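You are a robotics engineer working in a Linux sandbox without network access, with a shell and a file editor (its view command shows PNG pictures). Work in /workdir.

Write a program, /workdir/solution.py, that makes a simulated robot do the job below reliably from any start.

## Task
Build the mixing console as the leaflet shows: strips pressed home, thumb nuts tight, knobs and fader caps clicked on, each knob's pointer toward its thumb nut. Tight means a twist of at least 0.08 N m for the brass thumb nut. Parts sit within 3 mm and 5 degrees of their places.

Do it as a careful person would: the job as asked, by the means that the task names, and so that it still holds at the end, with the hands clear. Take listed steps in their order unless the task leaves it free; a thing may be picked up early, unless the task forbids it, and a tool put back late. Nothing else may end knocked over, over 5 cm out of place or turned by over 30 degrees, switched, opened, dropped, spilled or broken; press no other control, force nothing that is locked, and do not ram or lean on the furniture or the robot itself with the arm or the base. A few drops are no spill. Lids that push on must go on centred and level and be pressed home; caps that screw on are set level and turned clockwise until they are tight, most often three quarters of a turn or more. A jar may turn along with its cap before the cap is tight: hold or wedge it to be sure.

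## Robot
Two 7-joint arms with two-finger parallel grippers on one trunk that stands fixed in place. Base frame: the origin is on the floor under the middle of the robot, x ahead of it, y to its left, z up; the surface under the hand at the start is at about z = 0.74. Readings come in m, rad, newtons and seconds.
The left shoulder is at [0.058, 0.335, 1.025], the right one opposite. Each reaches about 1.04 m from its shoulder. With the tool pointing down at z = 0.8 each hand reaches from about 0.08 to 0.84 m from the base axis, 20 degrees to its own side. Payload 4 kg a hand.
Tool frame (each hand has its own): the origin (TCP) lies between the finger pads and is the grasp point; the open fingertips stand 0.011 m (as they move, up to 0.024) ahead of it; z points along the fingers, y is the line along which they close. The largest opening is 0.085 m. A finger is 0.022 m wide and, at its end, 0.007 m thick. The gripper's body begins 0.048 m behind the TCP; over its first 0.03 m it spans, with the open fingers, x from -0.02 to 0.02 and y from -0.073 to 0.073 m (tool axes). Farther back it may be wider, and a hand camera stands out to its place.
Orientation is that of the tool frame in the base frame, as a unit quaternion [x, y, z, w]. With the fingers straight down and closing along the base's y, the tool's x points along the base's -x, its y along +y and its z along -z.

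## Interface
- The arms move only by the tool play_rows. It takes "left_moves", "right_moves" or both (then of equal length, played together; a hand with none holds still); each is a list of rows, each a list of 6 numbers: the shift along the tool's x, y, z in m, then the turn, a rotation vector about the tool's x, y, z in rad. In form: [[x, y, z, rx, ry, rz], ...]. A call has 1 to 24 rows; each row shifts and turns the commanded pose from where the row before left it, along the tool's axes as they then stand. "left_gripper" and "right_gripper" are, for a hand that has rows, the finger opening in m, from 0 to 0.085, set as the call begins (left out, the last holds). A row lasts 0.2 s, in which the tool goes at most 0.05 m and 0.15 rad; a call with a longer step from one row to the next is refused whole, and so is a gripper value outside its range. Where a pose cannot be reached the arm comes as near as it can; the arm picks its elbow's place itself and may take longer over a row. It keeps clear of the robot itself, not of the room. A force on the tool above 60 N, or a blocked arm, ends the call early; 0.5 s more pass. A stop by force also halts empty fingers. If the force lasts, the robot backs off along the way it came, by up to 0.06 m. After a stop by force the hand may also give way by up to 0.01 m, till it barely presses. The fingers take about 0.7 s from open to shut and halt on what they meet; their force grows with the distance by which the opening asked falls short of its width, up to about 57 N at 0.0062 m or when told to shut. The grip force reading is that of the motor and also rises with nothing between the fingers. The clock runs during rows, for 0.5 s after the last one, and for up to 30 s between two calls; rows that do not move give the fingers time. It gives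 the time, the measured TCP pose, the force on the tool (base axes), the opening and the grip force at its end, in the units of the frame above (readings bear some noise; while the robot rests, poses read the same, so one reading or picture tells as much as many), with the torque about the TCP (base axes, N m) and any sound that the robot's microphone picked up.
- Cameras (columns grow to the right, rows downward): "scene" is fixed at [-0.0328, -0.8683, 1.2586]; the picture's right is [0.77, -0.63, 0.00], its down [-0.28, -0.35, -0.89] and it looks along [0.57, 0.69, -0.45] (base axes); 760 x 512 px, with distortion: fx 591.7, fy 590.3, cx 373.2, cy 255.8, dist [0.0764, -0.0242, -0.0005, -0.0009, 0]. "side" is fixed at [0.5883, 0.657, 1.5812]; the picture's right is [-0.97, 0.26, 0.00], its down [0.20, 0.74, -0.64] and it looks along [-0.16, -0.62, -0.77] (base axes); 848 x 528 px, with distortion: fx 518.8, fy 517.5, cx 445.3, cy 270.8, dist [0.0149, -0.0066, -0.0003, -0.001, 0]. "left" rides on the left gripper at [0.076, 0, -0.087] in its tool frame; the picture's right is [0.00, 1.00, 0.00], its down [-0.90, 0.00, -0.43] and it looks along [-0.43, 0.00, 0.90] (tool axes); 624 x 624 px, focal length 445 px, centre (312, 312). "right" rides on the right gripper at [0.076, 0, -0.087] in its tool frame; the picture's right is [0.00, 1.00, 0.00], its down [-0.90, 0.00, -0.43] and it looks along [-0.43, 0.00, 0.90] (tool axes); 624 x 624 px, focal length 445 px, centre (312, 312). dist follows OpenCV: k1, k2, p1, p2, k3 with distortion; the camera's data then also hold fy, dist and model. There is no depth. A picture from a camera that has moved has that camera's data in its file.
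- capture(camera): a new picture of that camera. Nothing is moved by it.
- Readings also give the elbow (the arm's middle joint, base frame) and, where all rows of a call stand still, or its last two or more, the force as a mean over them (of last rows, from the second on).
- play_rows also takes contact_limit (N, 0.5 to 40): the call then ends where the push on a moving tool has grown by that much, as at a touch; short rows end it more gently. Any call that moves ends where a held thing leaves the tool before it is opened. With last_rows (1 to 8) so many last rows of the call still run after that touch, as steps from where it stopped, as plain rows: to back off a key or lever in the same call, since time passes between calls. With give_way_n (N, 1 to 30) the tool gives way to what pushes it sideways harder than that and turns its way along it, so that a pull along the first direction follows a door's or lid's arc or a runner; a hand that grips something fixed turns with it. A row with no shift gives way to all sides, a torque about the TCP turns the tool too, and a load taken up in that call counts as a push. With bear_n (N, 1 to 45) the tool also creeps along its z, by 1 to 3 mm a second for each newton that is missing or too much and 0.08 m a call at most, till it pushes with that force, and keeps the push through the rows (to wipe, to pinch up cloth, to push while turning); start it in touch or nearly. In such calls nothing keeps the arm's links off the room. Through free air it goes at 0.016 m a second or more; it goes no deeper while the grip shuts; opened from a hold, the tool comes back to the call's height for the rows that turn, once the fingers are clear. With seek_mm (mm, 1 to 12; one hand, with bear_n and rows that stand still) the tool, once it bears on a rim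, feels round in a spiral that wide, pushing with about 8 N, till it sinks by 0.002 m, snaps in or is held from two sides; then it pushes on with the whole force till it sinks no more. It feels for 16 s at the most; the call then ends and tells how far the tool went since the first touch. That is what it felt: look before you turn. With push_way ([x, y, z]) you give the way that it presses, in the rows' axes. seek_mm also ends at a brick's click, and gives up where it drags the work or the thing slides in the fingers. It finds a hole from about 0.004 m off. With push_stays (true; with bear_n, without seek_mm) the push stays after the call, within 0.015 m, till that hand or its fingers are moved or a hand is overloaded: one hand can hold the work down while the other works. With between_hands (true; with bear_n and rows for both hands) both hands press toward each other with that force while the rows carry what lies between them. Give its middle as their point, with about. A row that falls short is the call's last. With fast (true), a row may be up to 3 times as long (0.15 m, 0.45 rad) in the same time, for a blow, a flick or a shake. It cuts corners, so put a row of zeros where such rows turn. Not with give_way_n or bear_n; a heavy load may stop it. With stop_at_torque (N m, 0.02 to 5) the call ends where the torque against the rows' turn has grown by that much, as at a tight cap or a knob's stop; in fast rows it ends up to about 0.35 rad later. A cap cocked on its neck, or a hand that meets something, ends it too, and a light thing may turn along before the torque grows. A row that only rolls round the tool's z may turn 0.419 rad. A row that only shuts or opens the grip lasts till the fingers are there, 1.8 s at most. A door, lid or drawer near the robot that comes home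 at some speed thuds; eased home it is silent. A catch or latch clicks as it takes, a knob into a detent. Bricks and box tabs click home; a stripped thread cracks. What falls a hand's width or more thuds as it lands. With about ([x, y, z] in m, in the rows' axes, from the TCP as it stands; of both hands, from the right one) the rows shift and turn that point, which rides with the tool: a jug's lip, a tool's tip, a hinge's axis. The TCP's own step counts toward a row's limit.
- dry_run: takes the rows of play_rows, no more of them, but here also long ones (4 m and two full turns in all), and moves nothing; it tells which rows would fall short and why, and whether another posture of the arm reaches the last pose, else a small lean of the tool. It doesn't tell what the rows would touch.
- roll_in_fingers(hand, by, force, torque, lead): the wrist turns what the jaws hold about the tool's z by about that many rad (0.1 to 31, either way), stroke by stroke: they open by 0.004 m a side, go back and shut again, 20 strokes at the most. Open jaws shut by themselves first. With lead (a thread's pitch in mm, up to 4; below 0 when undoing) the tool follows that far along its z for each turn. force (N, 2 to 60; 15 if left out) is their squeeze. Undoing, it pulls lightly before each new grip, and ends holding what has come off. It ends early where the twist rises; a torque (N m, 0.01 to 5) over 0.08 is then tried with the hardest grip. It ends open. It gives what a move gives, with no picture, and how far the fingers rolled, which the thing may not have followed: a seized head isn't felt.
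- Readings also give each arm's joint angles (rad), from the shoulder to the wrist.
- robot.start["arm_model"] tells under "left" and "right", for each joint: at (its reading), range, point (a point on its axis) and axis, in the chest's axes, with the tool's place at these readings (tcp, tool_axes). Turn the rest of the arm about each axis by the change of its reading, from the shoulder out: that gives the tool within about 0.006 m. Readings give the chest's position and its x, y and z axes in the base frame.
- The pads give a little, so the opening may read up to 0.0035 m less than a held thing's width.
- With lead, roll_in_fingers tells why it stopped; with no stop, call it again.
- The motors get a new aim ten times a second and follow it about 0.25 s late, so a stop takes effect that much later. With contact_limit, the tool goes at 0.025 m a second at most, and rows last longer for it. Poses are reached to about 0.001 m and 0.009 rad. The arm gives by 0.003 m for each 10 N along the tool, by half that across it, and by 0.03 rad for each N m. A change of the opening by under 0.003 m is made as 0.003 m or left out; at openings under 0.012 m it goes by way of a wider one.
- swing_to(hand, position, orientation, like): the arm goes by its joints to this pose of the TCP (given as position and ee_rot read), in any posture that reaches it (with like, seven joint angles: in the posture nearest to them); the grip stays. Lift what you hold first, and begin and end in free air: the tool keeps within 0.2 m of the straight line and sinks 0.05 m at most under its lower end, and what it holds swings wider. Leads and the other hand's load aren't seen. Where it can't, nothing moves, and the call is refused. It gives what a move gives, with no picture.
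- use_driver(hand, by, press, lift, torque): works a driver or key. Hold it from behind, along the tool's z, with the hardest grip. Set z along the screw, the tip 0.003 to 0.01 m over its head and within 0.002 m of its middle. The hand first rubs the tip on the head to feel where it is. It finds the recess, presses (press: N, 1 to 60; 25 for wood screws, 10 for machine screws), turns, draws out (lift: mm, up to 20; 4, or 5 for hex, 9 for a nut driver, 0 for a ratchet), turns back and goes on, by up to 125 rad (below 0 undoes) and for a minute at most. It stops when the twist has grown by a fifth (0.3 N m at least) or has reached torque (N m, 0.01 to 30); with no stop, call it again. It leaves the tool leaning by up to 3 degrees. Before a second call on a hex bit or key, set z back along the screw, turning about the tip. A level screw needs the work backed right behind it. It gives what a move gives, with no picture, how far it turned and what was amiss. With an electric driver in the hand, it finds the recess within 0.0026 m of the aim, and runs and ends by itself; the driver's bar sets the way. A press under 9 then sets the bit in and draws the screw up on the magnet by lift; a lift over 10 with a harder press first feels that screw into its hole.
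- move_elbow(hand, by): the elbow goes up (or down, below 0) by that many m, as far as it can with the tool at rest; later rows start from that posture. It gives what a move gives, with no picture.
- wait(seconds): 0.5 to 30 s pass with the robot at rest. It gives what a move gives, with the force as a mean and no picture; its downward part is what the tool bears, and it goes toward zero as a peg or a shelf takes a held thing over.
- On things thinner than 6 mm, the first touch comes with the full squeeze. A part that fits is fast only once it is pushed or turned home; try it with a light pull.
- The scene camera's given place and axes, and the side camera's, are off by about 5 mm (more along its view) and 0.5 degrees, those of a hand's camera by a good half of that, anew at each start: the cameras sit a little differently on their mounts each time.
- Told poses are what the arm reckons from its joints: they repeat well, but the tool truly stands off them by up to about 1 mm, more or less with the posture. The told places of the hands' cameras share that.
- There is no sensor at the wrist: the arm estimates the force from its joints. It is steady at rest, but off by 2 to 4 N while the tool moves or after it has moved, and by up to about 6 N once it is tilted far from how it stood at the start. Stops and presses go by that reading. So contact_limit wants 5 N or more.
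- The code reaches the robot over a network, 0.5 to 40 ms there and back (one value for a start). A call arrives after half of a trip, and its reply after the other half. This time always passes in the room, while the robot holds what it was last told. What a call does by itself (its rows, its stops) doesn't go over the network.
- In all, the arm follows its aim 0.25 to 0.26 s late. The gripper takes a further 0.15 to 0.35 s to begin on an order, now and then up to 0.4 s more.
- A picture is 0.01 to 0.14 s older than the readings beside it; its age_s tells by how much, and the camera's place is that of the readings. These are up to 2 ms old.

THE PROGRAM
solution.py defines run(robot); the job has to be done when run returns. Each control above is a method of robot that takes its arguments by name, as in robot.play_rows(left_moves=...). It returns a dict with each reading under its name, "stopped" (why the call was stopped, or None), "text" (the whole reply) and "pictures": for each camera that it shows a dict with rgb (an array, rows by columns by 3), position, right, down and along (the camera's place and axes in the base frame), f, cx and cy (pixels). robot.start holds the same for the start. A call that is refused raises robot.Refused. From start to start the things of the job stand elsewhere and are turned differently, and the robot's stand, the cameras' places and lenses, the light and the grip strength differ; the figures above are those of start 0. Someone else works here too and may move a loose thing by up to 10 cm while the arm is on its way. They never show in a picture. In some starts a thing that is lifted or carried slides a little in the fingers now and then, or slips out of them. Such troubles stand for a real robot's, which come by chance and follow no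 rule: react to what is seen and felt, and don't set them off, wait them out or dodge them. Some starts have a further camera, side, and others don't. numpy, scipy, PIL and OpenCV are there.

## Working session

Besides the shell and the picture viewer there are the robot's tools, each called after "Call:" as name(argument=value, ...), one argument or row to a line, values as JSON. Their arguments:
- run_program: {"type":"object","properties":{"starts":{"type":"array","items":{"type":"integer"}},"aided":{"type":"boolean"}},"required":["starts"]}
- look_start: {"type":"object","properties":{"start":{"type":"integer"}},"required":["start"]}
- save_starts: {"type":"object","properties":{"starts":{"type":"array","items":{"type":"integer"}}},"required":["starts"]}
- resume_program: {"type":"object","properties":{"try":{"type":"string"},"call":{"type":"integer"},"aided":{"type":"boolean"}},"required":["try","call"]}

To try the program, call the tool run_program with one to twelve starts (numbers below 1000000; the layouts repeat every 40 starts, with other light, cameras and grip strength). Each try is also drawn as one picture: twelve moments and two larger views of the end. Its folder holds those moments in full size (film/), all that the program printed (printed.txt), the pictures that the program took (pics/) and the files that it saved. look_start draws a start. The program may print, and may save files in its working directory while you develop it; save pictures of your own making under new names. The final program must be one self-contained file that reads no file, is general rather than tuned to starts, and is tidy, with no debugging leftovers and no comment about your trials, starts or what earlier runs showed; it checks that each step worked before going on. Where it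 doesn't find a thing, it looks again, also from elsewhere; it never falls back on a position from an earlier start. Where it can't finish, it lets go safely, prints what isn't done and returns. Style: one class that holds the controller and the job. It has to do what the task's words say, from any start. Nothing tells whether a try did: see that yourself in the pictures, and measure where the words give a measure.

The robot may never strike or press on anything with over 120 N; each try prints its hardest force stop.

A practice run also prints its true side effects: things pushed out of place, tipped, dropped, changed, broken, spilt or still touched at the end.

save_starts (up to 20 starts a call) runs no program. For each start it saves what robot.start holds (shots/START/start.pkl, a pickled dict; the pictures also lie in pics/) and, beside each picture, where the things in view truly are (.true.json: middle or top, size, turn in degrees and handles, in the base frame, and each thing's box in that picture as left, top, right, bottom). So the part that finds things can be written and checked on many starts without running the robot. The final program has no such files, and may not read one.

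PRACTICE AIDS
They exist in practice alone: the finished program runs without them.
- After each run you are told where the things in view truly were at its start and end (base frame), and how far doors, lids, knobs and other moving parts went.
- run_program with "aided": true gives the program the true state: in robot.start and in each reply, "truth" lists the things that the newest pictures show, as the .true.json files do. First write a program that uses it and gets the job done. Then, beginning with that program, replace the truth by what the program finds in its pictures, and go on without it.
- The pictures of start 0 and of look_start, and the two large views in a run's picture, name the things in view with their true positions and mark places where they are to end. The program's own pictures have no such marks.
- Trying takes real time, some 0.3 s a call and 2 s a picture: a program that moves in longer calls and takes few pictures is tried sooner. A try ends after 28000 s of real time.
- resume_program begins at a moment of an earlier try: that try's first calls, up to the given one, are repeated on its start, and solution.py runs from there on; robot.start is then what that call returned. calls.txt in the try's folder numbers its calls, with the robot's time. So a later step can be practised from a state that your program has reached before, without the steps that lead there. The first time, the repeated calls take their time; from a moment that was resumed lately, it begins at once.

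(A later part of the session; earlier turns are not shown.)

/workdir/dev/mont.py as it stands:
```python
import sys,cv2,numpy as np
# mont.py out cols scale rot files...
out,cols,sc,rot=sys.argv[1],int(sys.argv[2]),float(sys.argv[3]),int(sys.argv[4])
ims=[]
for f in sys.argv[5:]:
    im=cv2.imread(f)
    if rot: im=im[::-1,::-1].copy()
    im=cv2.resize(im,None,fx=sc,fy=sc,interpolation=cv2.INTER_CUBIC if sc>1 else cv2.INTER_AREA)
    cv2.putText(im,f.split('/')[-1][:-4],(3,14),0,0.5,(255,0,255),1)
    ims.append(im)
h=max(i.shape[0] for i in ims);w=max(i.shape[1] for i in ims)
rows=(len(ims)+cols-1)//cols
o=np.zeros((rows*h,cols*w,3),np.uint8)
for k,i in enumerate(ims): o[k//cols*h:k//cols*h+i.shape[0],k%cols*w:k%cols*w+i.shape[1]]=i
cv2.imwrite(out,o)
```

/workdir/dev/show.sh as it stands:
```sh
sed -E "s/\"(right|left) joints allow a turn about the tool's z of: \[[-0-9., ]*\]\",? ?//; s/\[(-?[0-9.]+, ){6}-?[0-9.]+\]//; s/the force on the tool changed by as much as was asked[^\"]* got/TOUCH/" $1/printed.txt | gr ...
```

Call:
resume_program(
  try="runs/006_start0",
  call=40,
)

```text
start 0: the program ran to its end; ended at 342 s after 52 calls; force stops 0; side effects: none; picture: runs/007_start0/film.png
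truly, at the start (base frame, m): console frame middle [0.587, -0.094, 0.772], turned -89.0 degrees; red channel strip middle [0.434, -0.517, 0.76], turned 179.0 degrees; yellow channel strip middle [0.63, 0.101, 0.772], turned -89.0 degrees; green channel strip middle [0.419, 0.052, 0.76], turned 1.0 degrees; blue channel strip middle [0.626, -0.266, 0.772], turned -91.0 degrees; brass thumb nut middle [0.728, -0.361, 0.747], turned 172.0 degrees; brass thumb nut middle [0.556, -0.335, 0.747], turned -86.0 degrees; brass thumb nut middle [0.719, 0.194, 0.747], turned 16.0 degrees; brass thumb nut middle [0.614, 0.281, 0.747], turned 91.0 degrees; large red knob middle [0.436, 0.41, 0.749], turned -125.0 degrees; large yellow knob middle [0.519, -0.476, 0.749], turned 96.0 degrees; large green knob middle [0.447, -0.189, 0.749], turned -22.0 degrees; large blue knob middle [0.428, 0.354, 0.749], turned 124.0 degrees; small red knob middle [0.4, 0.23, 0.749], turned 87.0 degrees; small yellow knob middle [0.654, -0.451, 0.749], turned 99.0 degrees; small green knob middle [0.594, -0.529, 0.749], turned -52.0 degrees
truly, at the end (base frame, m): console frame middle [0.587, -0.094, 0.772], turned -89.0 degrees; red channel strip middle [0.434, -0.517, 0.76], turned 179.0 degrees; yellow channel strip middle [0.63, 0.101, 0.772], turned -89.0 degrees; green channel strip middle [0.419, 0.052, 0.76], turned 1.0 degrees; blue channel strip middle [0.596, -0.13, 0.783], turned -90.0 degrees; brass thumb nut middle [0.728, -0.361, 0.747], turned 172.0 degrees; brass thumb nut middle [0.672, -0.128, 0.801], turned -87.0 degrees; brass thumb nut middle [0.719, 0.194, 0.747], turned 16.0 degrees; brass thumb nut middle [0.614, 0.281, 0.747], turned 91.0 degrees; large red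 knob middle [0.436, 0.41, 0.749], turned -125.0 degrees; large yellow knob middle [0.519, -0.476, 0.749], turned 96.0 degrees; large green knob middle [0.447, -0.189, 0.749], turned -22.0 degrees; large blue knob middle [0.469, 0.308, 0.749], turned 120.0 degrees; small red knob middle [0.4, 0.23, 0.749], turned 87.0 degrees; small yellow knob middle [0.654, -0.451, 0.749], turned 99.0 degrees; small green knob middle [0.594, -0.529, 0.749], turned -52.0 degrees
oto left [0.428 0.354 0.888] err [-0.1  0.2  0.7] [ 0.22  0.07 -0.17] None [-0.244, 0.368, -0.23, 1.991, 0.119, 0.796, 2.496] F [0.5, -0.8, -0.5] w 0.0 45.8 t 318.9 real 1.4
no ik [ 0.63795556 -0.12894482  0.881     ]
goto left [ 0.638  -0.1289  0.851 ] err [-5.7 14.3  2.2] [-0.46 -0.23 -4.18] None [0.663, 1.365, 0.389, 0.028, -0.391, 1.744, -0.593] F [-0.3, -0.4, 0.5] w 0.0 45.5 t 323.9 real 4.1
   >> [] [0.6323, -0.1146, 0.8532] [-0.02, -0.17, 0.0] -0.593 323.9
goto left [ 0.638  -0.1289  0.836 ] err [-5.7 11.9 12.5] [-0.57 -0.35 -3.15] None [0.665, 1.374, 0.389, 0.024, -0.391, 1.737, -0.614] F [-0.3, -0.5, -0.8] w 0.0 46.1 t 325.0 real 0.8
   >> [] [0.6323, -0.117, 0.8485] [-0.05, -0.05, -0.03] -0.614 325.0
goto left [ 0.638  -0.1289  0.818 ] err [-4.9  6.9 14.3] [-0.34 -0.69 -1.66] None [0.675, 1.395, 0.656, 0.019, -0.651, 1.719, -0.648] F [0.6, 0.0, -0.3] w 0.0 45.7 t 327.8 real 2.1
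   >> [] [0.6331, -0.122, 0.8323] [-0.06, -0.03, -0.05] -0.648 327.8
still left [ 0.6331 -0.122   0.8323] err [ 0.2  0.  -3.6] [-0.12 -0.11  0.46] None [0.709, 1.356, 0.653, 0.145, -0.639, 1.653, -0.613] F [-3.0, 3.8, 10.4] w 0.0 45.3 t 330.0 real 2.2
   >> [] [0.6333, -0.122, 0.8287] [-0.18, 0.01, 0.04] -0.613 330.0
still left [ 0.6333 -0.122   0.8287] err [-0.1  0.   0. ] [-0.23 -0.34 -0.  ] None [0.721, 1.339, 0.653, 0.197, -0.635, 1.623, -0.595] F [-6.6, 7.2, 19.9] w 0.0 45.5 t 332.1 real 3.0
   >> [] [0.6332, -0.122, 0.8287] [-0.14, 0.08, 0.07] -0.595 332.1
still left [ 0.6332 -0.122   0.8287] err [ 0.   0.  -0.1] [0. 0. 0.] None [0.721, 1.339, 0.651, 0.195, -0.634, 1.623, -0.595] F [-12.0, 11.7, 30.0] w 0.0 45.7 t 334.2 real 2.8
   >> [] [0.6332, -0.122, 0.8286] [-0.05, 0.14, 0.06] -0.595 334.2
still left [ 0.6332 -0.122   0.8286] err [-0.1  0.1 -0.2] [-0.23 -0.11 -0.  ] None [0.728, 1.33, 0.651, 0.223, -0.63, 1.606, -0.586] F [-16.2, 15.4, 39.6] w 0.0 44.8 t 336.3 real 2.3
   >> [] [0.6331, -0.1219, 0.8284] [0.01, 0.17, 0.09] -0.586 336.3
still left [ 0.6331 -0.1219  0.8284] err [ 0.2 -0.3  0.4] [0. 0. 0.] None [0.733, 1.321, 0.644, 0.244, -0.623, 1.597, -0.579] F [-1.1, 0.3, -1.4] w 0.0358 0.1 t 338.7 real 2.0
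goto left [ 0.638  -0.1289  0.871 ] err [ -5.    6.1 -40.2] [-0.45 -0.58 -1.08] None [0.686, 1.388, 0.836, 0.04, -0.833, 1.712, -0.649] F [0.3, -0.1, -1.4] w 0.0358 0.0 t 340.6 real 1.0
still left [ 0.633  -0.1228  0.8308] err [ 0.  -0.1  0. ] [0. 0. 0.] None [0.686, 1.388, 0.836, 0.04, -0.833, 1.712, -0.649] F [0.3, -0.2, -1.4] w 0.0358 0.1 t 341.7 real 0.6
```

```bash
cd /workdir; bash dev/show.sh runs/007_start0 | head -75 | grep -v '^right_\|^left_\|^chest'; cd runs/007_start0;  python3 ../../dev/mont.py /workdir/dev/m.png 5 0.5 0 [a-e]*.png
```

```text
   >> ['fingers rolled: 1.693', 'strokes: 3', 'stopped: the twist at the wrist rose to the torque asked for'] [0.6732, -0.1289, 0.8215] [-0.11, 0.09, -0.01] -0.833 237.2

fingers rolled: 1.693
strokes: 3
stopped: the twist at the wrist rose to the torque asked for
still right [ 0.6732 -0.1289  0.8215] err [0.  0.  0.1] [0. 0. 0.] None  F [0.5, 0.9, -0.3] w 0.0208 57.2 t 238.4 real 1.5
   >> ['stopped in row 2 (right hand): the torque grew by the amount asked; the commanded pose is now the measured one'] [0.6732, -0.1289, 0.8216] [0.0, 0.03, 0.04] -0.845 239.3
[-0.3, 0.2, -1.5]
   >> ['stopped in row 4 (right hand): the torque grew by the amount asked; the commanded pose is now the measured one'] [0.6732, -0.129, 0.8216] [0.12, 0.17, 0.06] -0.901 240.5
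[0.5, -0.6, -1.0]
   >> ['stopped in row 6 (right hand): the torque grew by the amount asked; the commanded pose is now the measured one'] [0.673, -0.129, 0.8215] [0.14, 0.13, -0.07] -1.004 242.9
[0.3, -1.2, -0.4]
still right [ 0.673  -0.129   0.8215] err [0.  0.  0.1] [ 0.11 -0.04  0.25] None  F [0.6, -0.7, -0.7] w 0.0365 0.1 t 244.0 real 0.8
goto right [ 0.673  -0.129   0.8816] err [0.6 0.2 0.2] [0. 0. 0.] None  F [0.9, 0.2, -0.5] w 0.0365 0.2 t 244.9 real 0.6
swing right [ 0.6033 -0.3697  0.888 ] err [ 0.2 -0.2  0.3] [ 0.    0.11 -0.05] None  F [-0.4, 1.8, -0.3] w 0.0365 0.1 t 257.3 real 6.0
goto right [ 0.6033 -0.3697  0.808 ] err [-0.6  0.3 -0.1] [ 0.    0.11 -0.05] None  F [-0.3, 1.4, -1.5] w 0.0304 0.0 t 258.8 real 1.1
goto right [ 0.6033 -0.3697  0.768 ] err [ 0.6  0.2 -0.4] [ 0.1  -0.46 -0.05] None  F [0.6, 1.0, 0.5] w 0.0304 0.0 t 259.7 real 0.5
still right [ 0.6039 -0.3695  0.7676] err [-0.2 -0.1  0. ] [0. 0. 0.] None  F [0.8, 0.6, 1.2] w 0.016 57.1 t 261.0 real 0.8
   >> [] [0.6037, -0.3696, 0.7676] [-0.22, 0.09, 0.19] 2.852 261.0
goto right [ 0.6033 -0.3697  0.888 ] err [0.1 0.  0.7] [-0.11  0.12 -0.05] None  F [0.1, 0.1, -0.3] w 0.016 56.5 t 262.7 real 1.4
swing right [ 0.6058 -0.1294  0.881 ] err [ 0.  -0.3 -0.1] [-0.    0.23  0.29] None  F [-0.1, 0.0, -0.3] w 0.016 56.8 t 273.0 real 9.6
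goto right [ 0.6058 -0.1294  0.851 ] err [0.  0.3 0.3] [-0.11 -0.12 -0.28] None  F [-1.0, 1.2, -0.3] w 0.016 57.4 t 274.3 real 1.5
   >> [] [0.6058, -0.1291, 0.8513] [-0.08, -0.06, 0.01] -0.442 274.3
goto right [ 0.6058 -0.1294  0.836 ] err [-0.1  0.2 -0.3] [-0.11 -0.12 -0.28] None  F [-0.5, -0.3, -0.7] w 0.016 56.7 t 275.7 real 1.2
   >> [] [0.6057, -0.1292, 0.8357] [0.07, -0.16, 0.12] -0.443 275.7
goto right [ 0.6058 -0.1294  0.818 ] err [-0.7 -0.   6.4] [-0.11 -0.    0.29] stopped in row 8 (right hand): TOUCH  F [-0.2, -0.8, 1.0] w 0.016 56.2 t 277.7 real 2.6
   >> ["stopped in row 8 (right hand): the force on the tool changed by as much as was asked; the commanded pose now lies on the row's line, as far along as t"] [0.6051, -0.1294, 0.8244] [0.21, 0.02, 0.22] -0.438 277.7
still right [ 0.6051 -0.1294  0.8244] err [ 0.   0.  -0.1] [ 0.   -0.11  0.  ] None  F [-3.4, -2.3, 10.1] w 0.016 56.5 t 279.9 real 2.9
   >> [] [0.6051, -0.1294, 0.8243] [0.16, 0.1, 0.21] -0.438 279.9
still right [ 0.6051 -0.1294  0.8243] err [ 0.  -0.3 -1.3] [-0.11 -0.   -0.  ] None  F [-7.4, -3.2, 17.6] w 0.016 56.4 t 282.0 real 3.1
   >> ['heard: snap'] [0.6051, -0.1297, 0.823] [-0.14, 0.18, 0.29] -0.438 282.0
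still right [ 0.6051 -0.1297  0.823 ] err [ 0.1  0.  -0.2] [ 0.   -0.11  0.  ] None  F [-12.7, -5.7, 29.8] w 0.016 57.1 t 284.1 real 3.1
   >> [] [0.6052, -0.1297, 0.8228] [-0.2, 0.29, 0.31] -0.44 284.1
still right [ 0.6052 -0.1297  0.8228] err [ 2.   0.  -5.1] [ 0.34 -0.11  0.12] None  F [-13.0, -8.6, 39.2] w 0.0157 56.5 t 286.2 real 3.1
   >> [] [0.6072, -0.1297, 0.8177] [0.14, 0.39, 0.28] -0.435 286.2
still right [ 0.6072 -0.1297  0.8177] err [-0.1 -0.1  0.1] [0. 0. 0.] None  F [-1.0, 0.1, -0.8] w 0.0365 0.0 t 288.1 real 2.8
goto right [ 0.6058 -0.1294  0.871 ] err [ -0.8   0.8 -25.7] [ 0.11  0.34 -0.17] None  F [0.2, 0.6, -0.2] w 0.0365 0.0 t 289.1 real 0.9
still right [ 0.605  -0.1286  0.8453] err [ 0.2 -0.1  0. ] [0. 0. 0.] None  F [0.3, 0.4, 0.8] w 0.0365 0.0 t 290.2 real 0.7
swing right [ 0.5 -0.4  1. ] err [-0.3  0.2 -0.3] [ 0.   -0.23  0.23] None  F [1.4, 1.4, 0.8] w 0.0365 0.1 t 298.4 real 5.1
None None
swing left [0.428 0.354 0.888] err [-0.1  0.5  0.3] [ 0.22  0.07 -0.17] None  F [1.0, -0.1, -0.9] w 0.0851 0.1 t 313.2 real 8.1
goto left [0.428 0.354 0.808] err [-0.4 -0.6  0.1] [-0.08 -0.14 -0.06] None  F [-0.7, 0.5, -0.3] w 0.0397 0.1 t 314.7 real 1.4
goto left [0.428 0.354 0.768] err [ 0.5 -0.4 -0.5] [-0.14  0.08  0.3 ] None  F [-0.5, 0.2, -1.0] w 0.0397 0.0 t 315.9 real 0.7
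still left [0.4285 0.3536 0.7675] err [0. 0. 0.] [0. 0. 0.] None  F [-0.3, 0.2, -0.7] w 0.0 45.8 t 317.2 real 0.8
   >> [] [0.4285, 0.3536, 0.7675] [-0.11, -0.04, 0.01] 2.409 317.2
goto left [0.428 0.354 0.888] err [-0.1  0.2  0.7] [ 0.22  0.07 -0.17] None  F [0.5, -0.8, -0.5] w 0.0 45.8 t 318.9 real 1.4
no ik [ 0.63795556 -0.12894482  0.881     ]
goto left [ 0.638  -0.1289  0.851 ] err [-5.7 14.3  2.2] [-0.46 -0.23 -4.18] None  F [-0.3, -0.4, 0.5] w 0.0 45.5 t 323.9 real 4.1
   >> [] [0.6323, -0.1146, 0.8532] [-0.02, -0.17, 0.0] -0.593 323.9
goto left [ 0.638  -0.1289  0.836 ] err [-5.7 11.9 12.5] [-0.57 -0.35 -3.15] None  F [-0.3, -0.5, -0.8] w 0.0 46.1 t 325.0 real 0.8
   >> [] [0.6323, -0.117, 0.8485] [-0.05, -0.05, -0.03] -0.614 325.0
goto left [ 0.638  -0.1289  0.818 ] err [-4.9  6.9 14.3] [-0.34 -0.69 -1.66] None  F [0.6, 0.0, -0.3] w 0.0 45.7 t 327.8 real 2.1
   >> [] [0.6331, -0.122, 0.8323] [-0.06, -0.03, -0.05] -0.648 327.8
still left [ 0.6331 -0.122   0.8323] err [ 0.2  0.  -3.6] [-0.12 -0.11  0.46] None  F [-3.0, 3.8, 10.4] w 0.0 45.3 t 330.0 real 2.2
   >> [] [0.6333, -0.122, 0.8287] [-0.18, 0.01, 0.04] -0.613 330.0
still left [ 0.6333 -0.122   0.8287] err [-0.1  0.   0. ] [-0.23 -0.34 -0.  ] None  F [-6.6, 7.2, 19.9] w 0.0 45.5 t 332.1 real 3.0
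   >> [] [0.6332, -0.122, 0.8287] [-0.14, 0.08, 0.07] -0.595 332.1
still left [ 0.6332 -0.122   0.8287] err [ 0.   0.  -0.1] [0. 0. 0.] None  F [-12.0, 11.7, 30.0] w 0.0 45.7 t 334.2 real 2.8
   >> [] [0.6332, -0.122, 0.8286] [-0.05, 0.14, 0.06] -0.595 334.2
still left [ 0.6332 -0.122   0.8286] err [-0.1  0.1 -0.2] [-0.23 -0.11 -0.  ] None  F [-16.2, 15.4, 39.6] w 0.0 44.8 t 336.3 real 2.3
   >> [] [0.6331, -0.1219, 0.8284] [0.01, 0.17, 0.09] -0.586 336.3
still left [ 0.6331 -0.1219  0.8284] err [ 0.2 -0.3  0.4] [0. 0. 0.] None  F [-1.1, 0.3, -1.4] w 0.0358 0.1 t 338.7 real 2.0
goto left [ 0.638  -0.1289  0.871 ] err [ -5.    6.1 -40.2] [-0.45 -0.58 -1.08] None  F [0.3, -0.1, -1.4] w 0.0358 0.0 t 340.6 real 1.0
still left [ 0.633  -0.1228  0.8308] err [ 0.  -0.1  0. ] [0. 0. 0.] None  F [0.3, -0.2, -1.4] w 0.0358 0.1 t 341.7 real 0.6
```

View /workdir/dev/m.png

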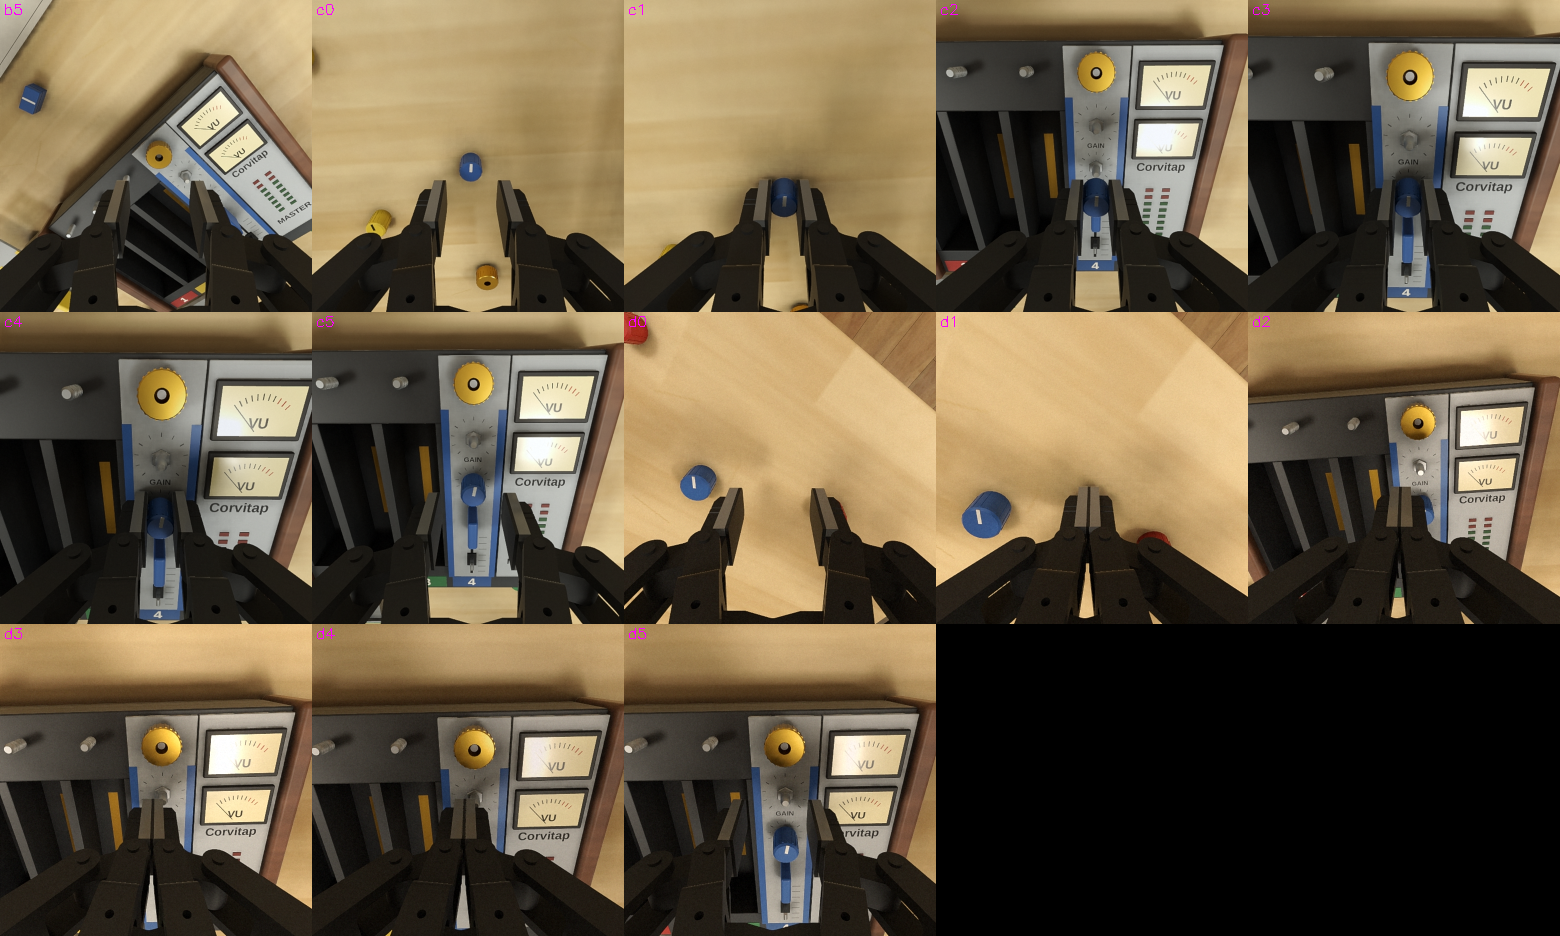

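```bash
cd /workdir; cat > dev/crops.py <<'E'
import json,pickle,numpy as np,cv2
cols=[]
for s in range(40):
    row={}
    for h in('left','right'):
        im=cv2.imread(f'shots/{s}/pics/000_{h}.png')
        for t in json.load(open(f'shots/{s}/pics/000_{h}.true.json'))['things'][5:]:
            if 'box' not in t: continue
            l,tp,r,b=t['box']
            if min(l,tp)<15 or max(r,b)>609 or r-l<15: continue
            u,v=(l+r)//2,(tp+b)//2
            if u<24 or v<24 or u>600 or v>600: continue
            k=t['name'].split()[1]
            row.setdefault(k,cv2.resize(im[v-23:v+23,u-23:u+23],None,fx=2,fy=2,interpolation=cv2.INTER_CUBIC))
    col=[row.get(k,np.zeros((92,92,3),np.uint8)) for k in('thumb','yellow','red','green','blue')]
    c=np.vstack(col); cv2.putText(c,str(s),(2,12),0,0.45,(255,0,255),1); cols.append(c)
cv2.imwrite('dev/m.png',np.vstack([np.hstack(cols[:20]),np.hstack(cols[20:])]))
E
python3 dev/crops.py; cd runs/007_start0; python3 - <<'E'
import cv2,numpy as np
A=[cv2.resize(cv2.imread(f)[290:470,230:410],None,fx=2,fy=2,interpolation=cv2.INTER_CUBIC) for f in ('c0.png','c2.png','c3.png','c4.png','c5.png','../006_start0/b2.png','../006_start0/c2.png','../006_start0/d2.png','../006_start0/d0.png','../006_start0/a3.png')]
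cv2.imwrite('/workdir/dev/m2.png',np.vstack([np.hstack(A[:5]),np.hstack(A[5:])]))
E
```

```text
(no output)
```

View /workdir/dev/m.png

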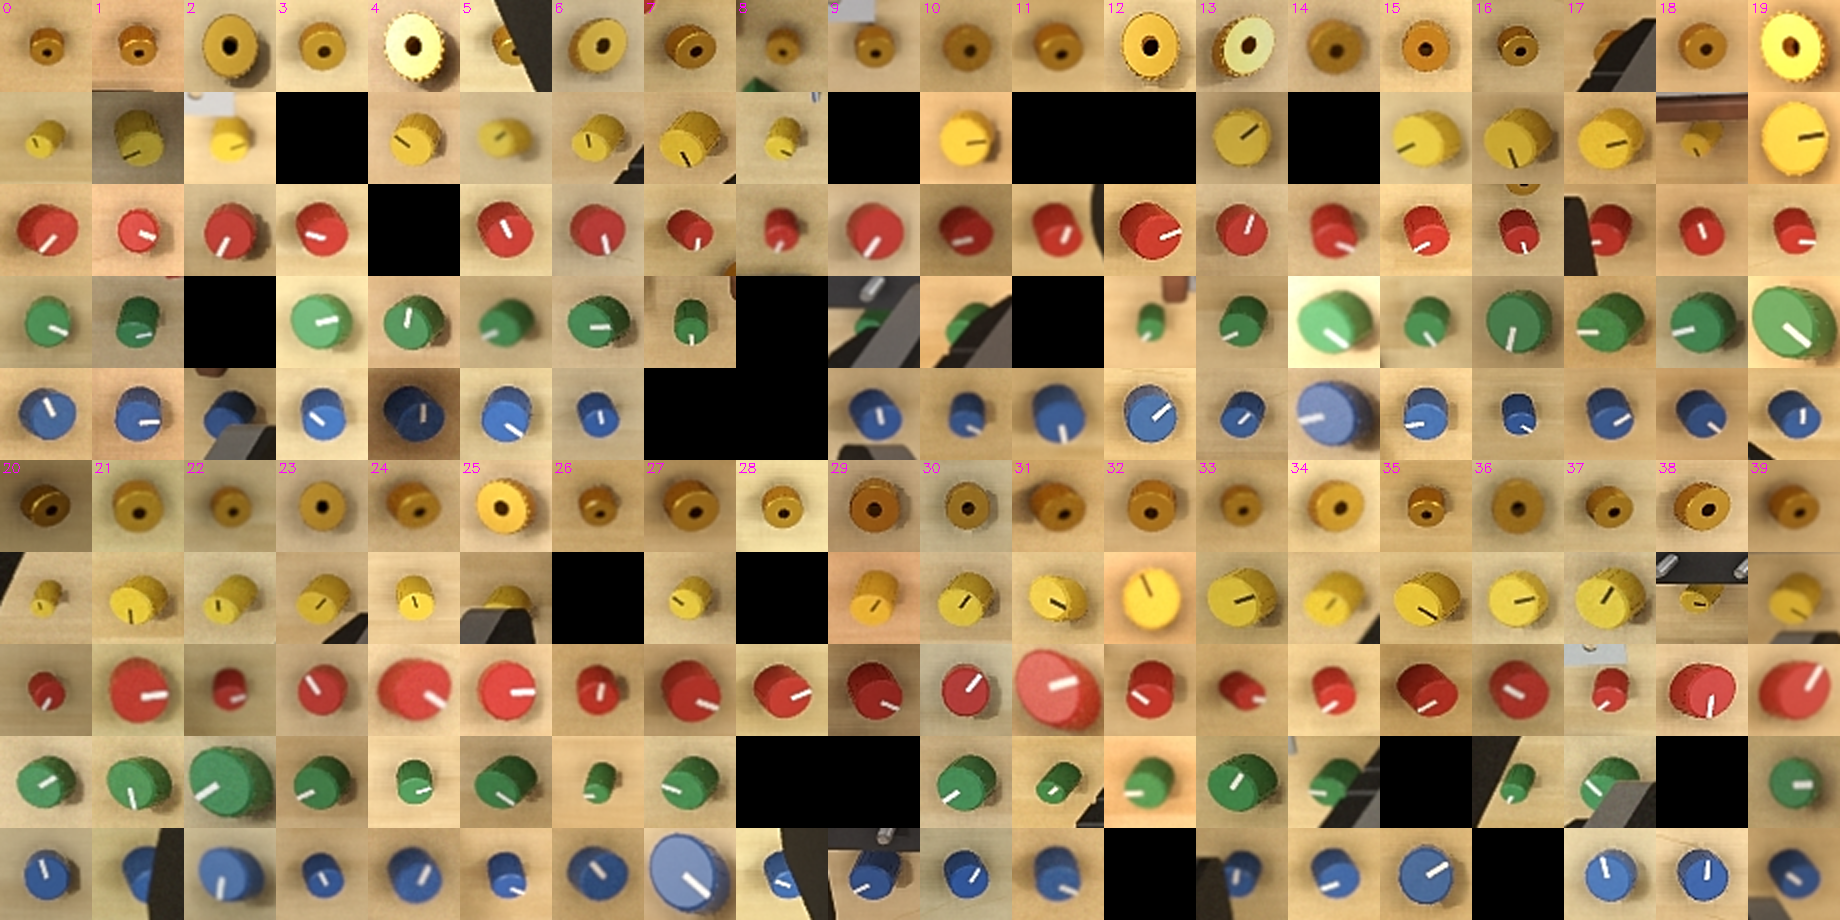

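View /workdir/dev/m2.png

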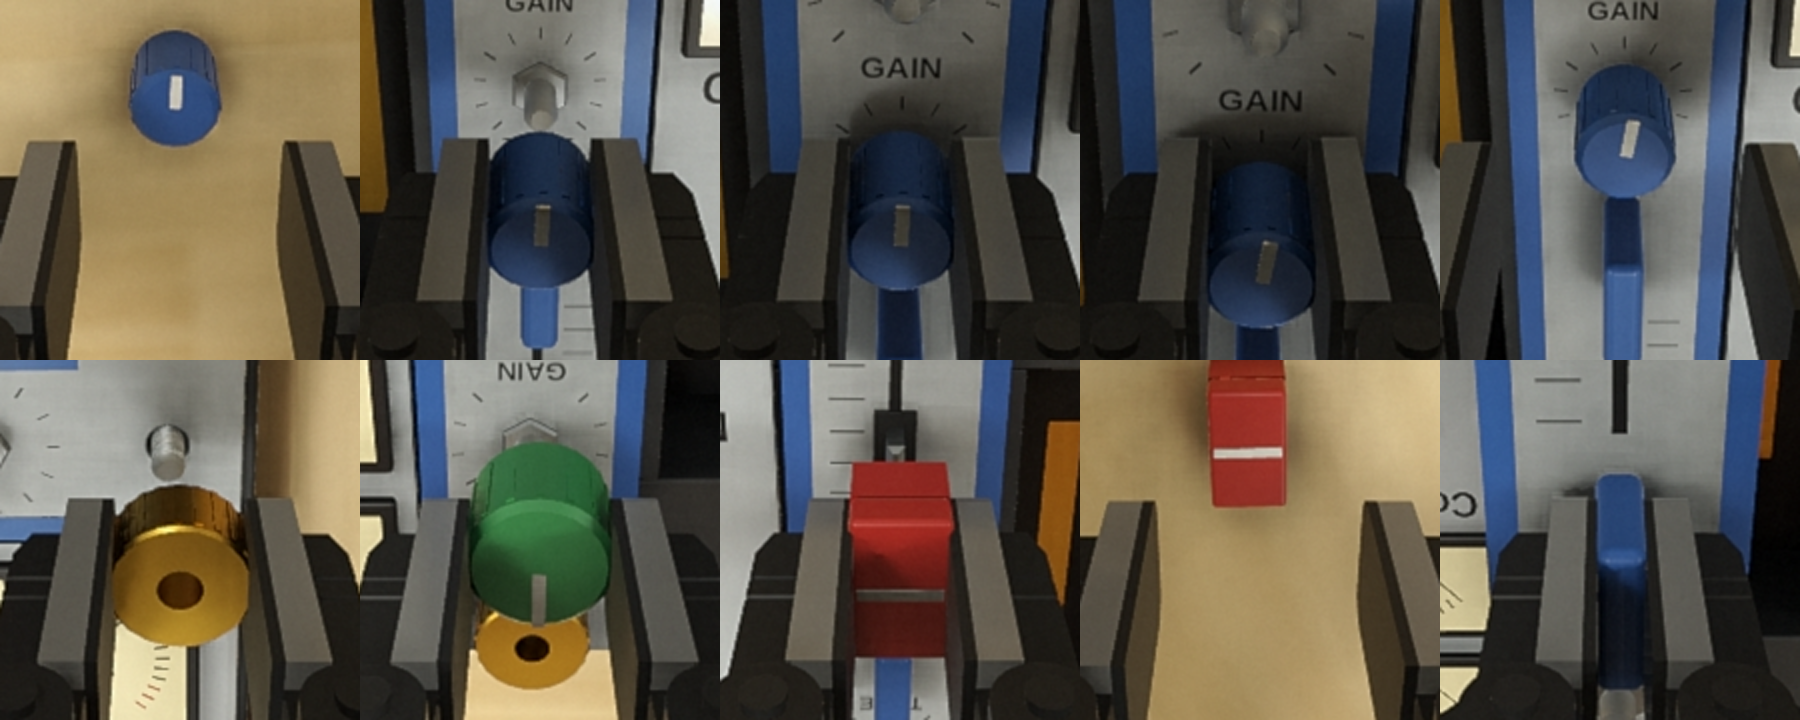

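```bash
cd /workdir; cat > dev/colstat.py <<'E'
import json,pickle,numpy as np,cv2
np.set_printoptions(suppress=True,linewidth=200,precision=2)
def proj(p,X):
    R=np.array([p['right'],p['down'],p['along']]).T; c=(np.array(X)-p['position'])@R; return c[...,:2]/c[...,2:]*p['f']+311.5
canvas=np.full((900,1200,3),255,np.uint8)
def plot(ab,c,r=1):
    for a,b in np.reshape(ab,(-1,2)): cv2.circle(canvas,(int(500+a*300),int(400-b*250)),r,c,-1)
T=[];rng=np.random.default_rng(0)
for s in range(40):
    d=pickle.load(open(f'shots/{s}/start.pkl','rb'))
    for h in('left','right'):
        p=d['pictures'][h]; im=cv2.GaussianBlur(p['rgb'].astype(np.float32),(0,0),0.8)
        L=np.log(im+10); ab=np.dstack([L[...,0]-L[...,1],L[...,2]-L[...,1]])
        ok=(im[...,0]>90)&(im[...,0]<250)&(ab[...,0]>0.03)&(ab[...,0]<0.32)&(ab[...,1]<-0.15)&(ab[...,1]>-0.6)
        t=np.median(ab[ok],0); T.append([*t,*np.median(im[ok],0)])
        ab=ab-t
        th=json.load(open(f'shots/{s}/pics/000_{h}.true.json'))['things']
        def at(X,c,n=1):
            uv=proj(p,X).round().astype(int).reshape(-1,2)
            for u,v in uv:
                if 0<=u<624 and 0<=v<360: plot(ab[v,u],c,n)
        for k in th[5:]:
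            if 'box' not in k: continue
            l,tp,r,b=k['box']
            if min(l,tp)<5 or max(r,b)>619 or r-l<13 or b>370: continue
            c={'thumb':(0,90,160),'yellow':(0,220,220),'red':(0,0,255),'green':(0,160,0),'blue':(255,0,0)}[k['name'].split()[1]]
            u,v=(l+r)//2,(tp+b)//2; w=(r-l)//4
            for i in range(10): plot(ab[v+rng.integers(-w,w+1),u+rng.integers(-w,w+1)],c)
            for i in range(10):
                a=rng.random()*7; uu,vv=int(u+3.3*w*np.cos(a)),int(v+3.3*w*np.sin(a))
                if 0<=uu<624 and 0<=vv<624: plot(ab[vv,uu],(255,0,255))
        f=th[0]; a=np.radians(f['yaw']); R=np.array([[np.cos(a),-np.sin(a),0],[np.sin(a),np.cos(a),0],[0,0,1]]); C=np.array([*f['centre'][:2],0.74])
        at(C+np.array([[0.068,y,0.054] for y in(-0.05,-0.03,0)])@R.T,(128,128,128),2)
        at(C+np.array([[x,0.07,0.05] for x in(-0.07,-0.03,0)])@R.T,(0,0,0),2)
        at(C+np.array([[x,y,0.062] for x in(-0.119,0.119) for y in(-0.05,0.05)])@R.T,(200,200,0),2)
for a in np.arange(-1.5,2.1,0.5):
    cv2.line(canvas,(int(500+a*300),0),(int(500+a*300),900),(200,200,200)); cv2.putText(canvas,'%.1f'%a,(int(500+a*300),12),0,0.4,(0,0,0))
    cv2.line(canvas,(0,int(400-a*250)),(1200,int(400-a*250)),(200,200,200)); cv2.putText(canvas,'%.1f'%a,(0,int(400-a*250)),0,0.4,(0,0,0))
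cv2.imwrite('dev/m.png',canvas); T=np.array(T); print(T.mean(0),T.std(0),T.min(0),T.max(0))
E
python3 dev/colstat.py; python3 dev/mont.py dev/m2.png 4 0.56 0 shots/{1,8,14,16,20,23,25,29,35,37,30,11}/pics/000_side.png
```

```text
[  0.15  -0.32 207.96 176.85 126.07] [ 0.04  0.04 15.76 13.74 11.94] [  0.08  -0.43 161.36 138.87  98.18] [  0.26  -0.21 236.83 214.02 156.38]
```

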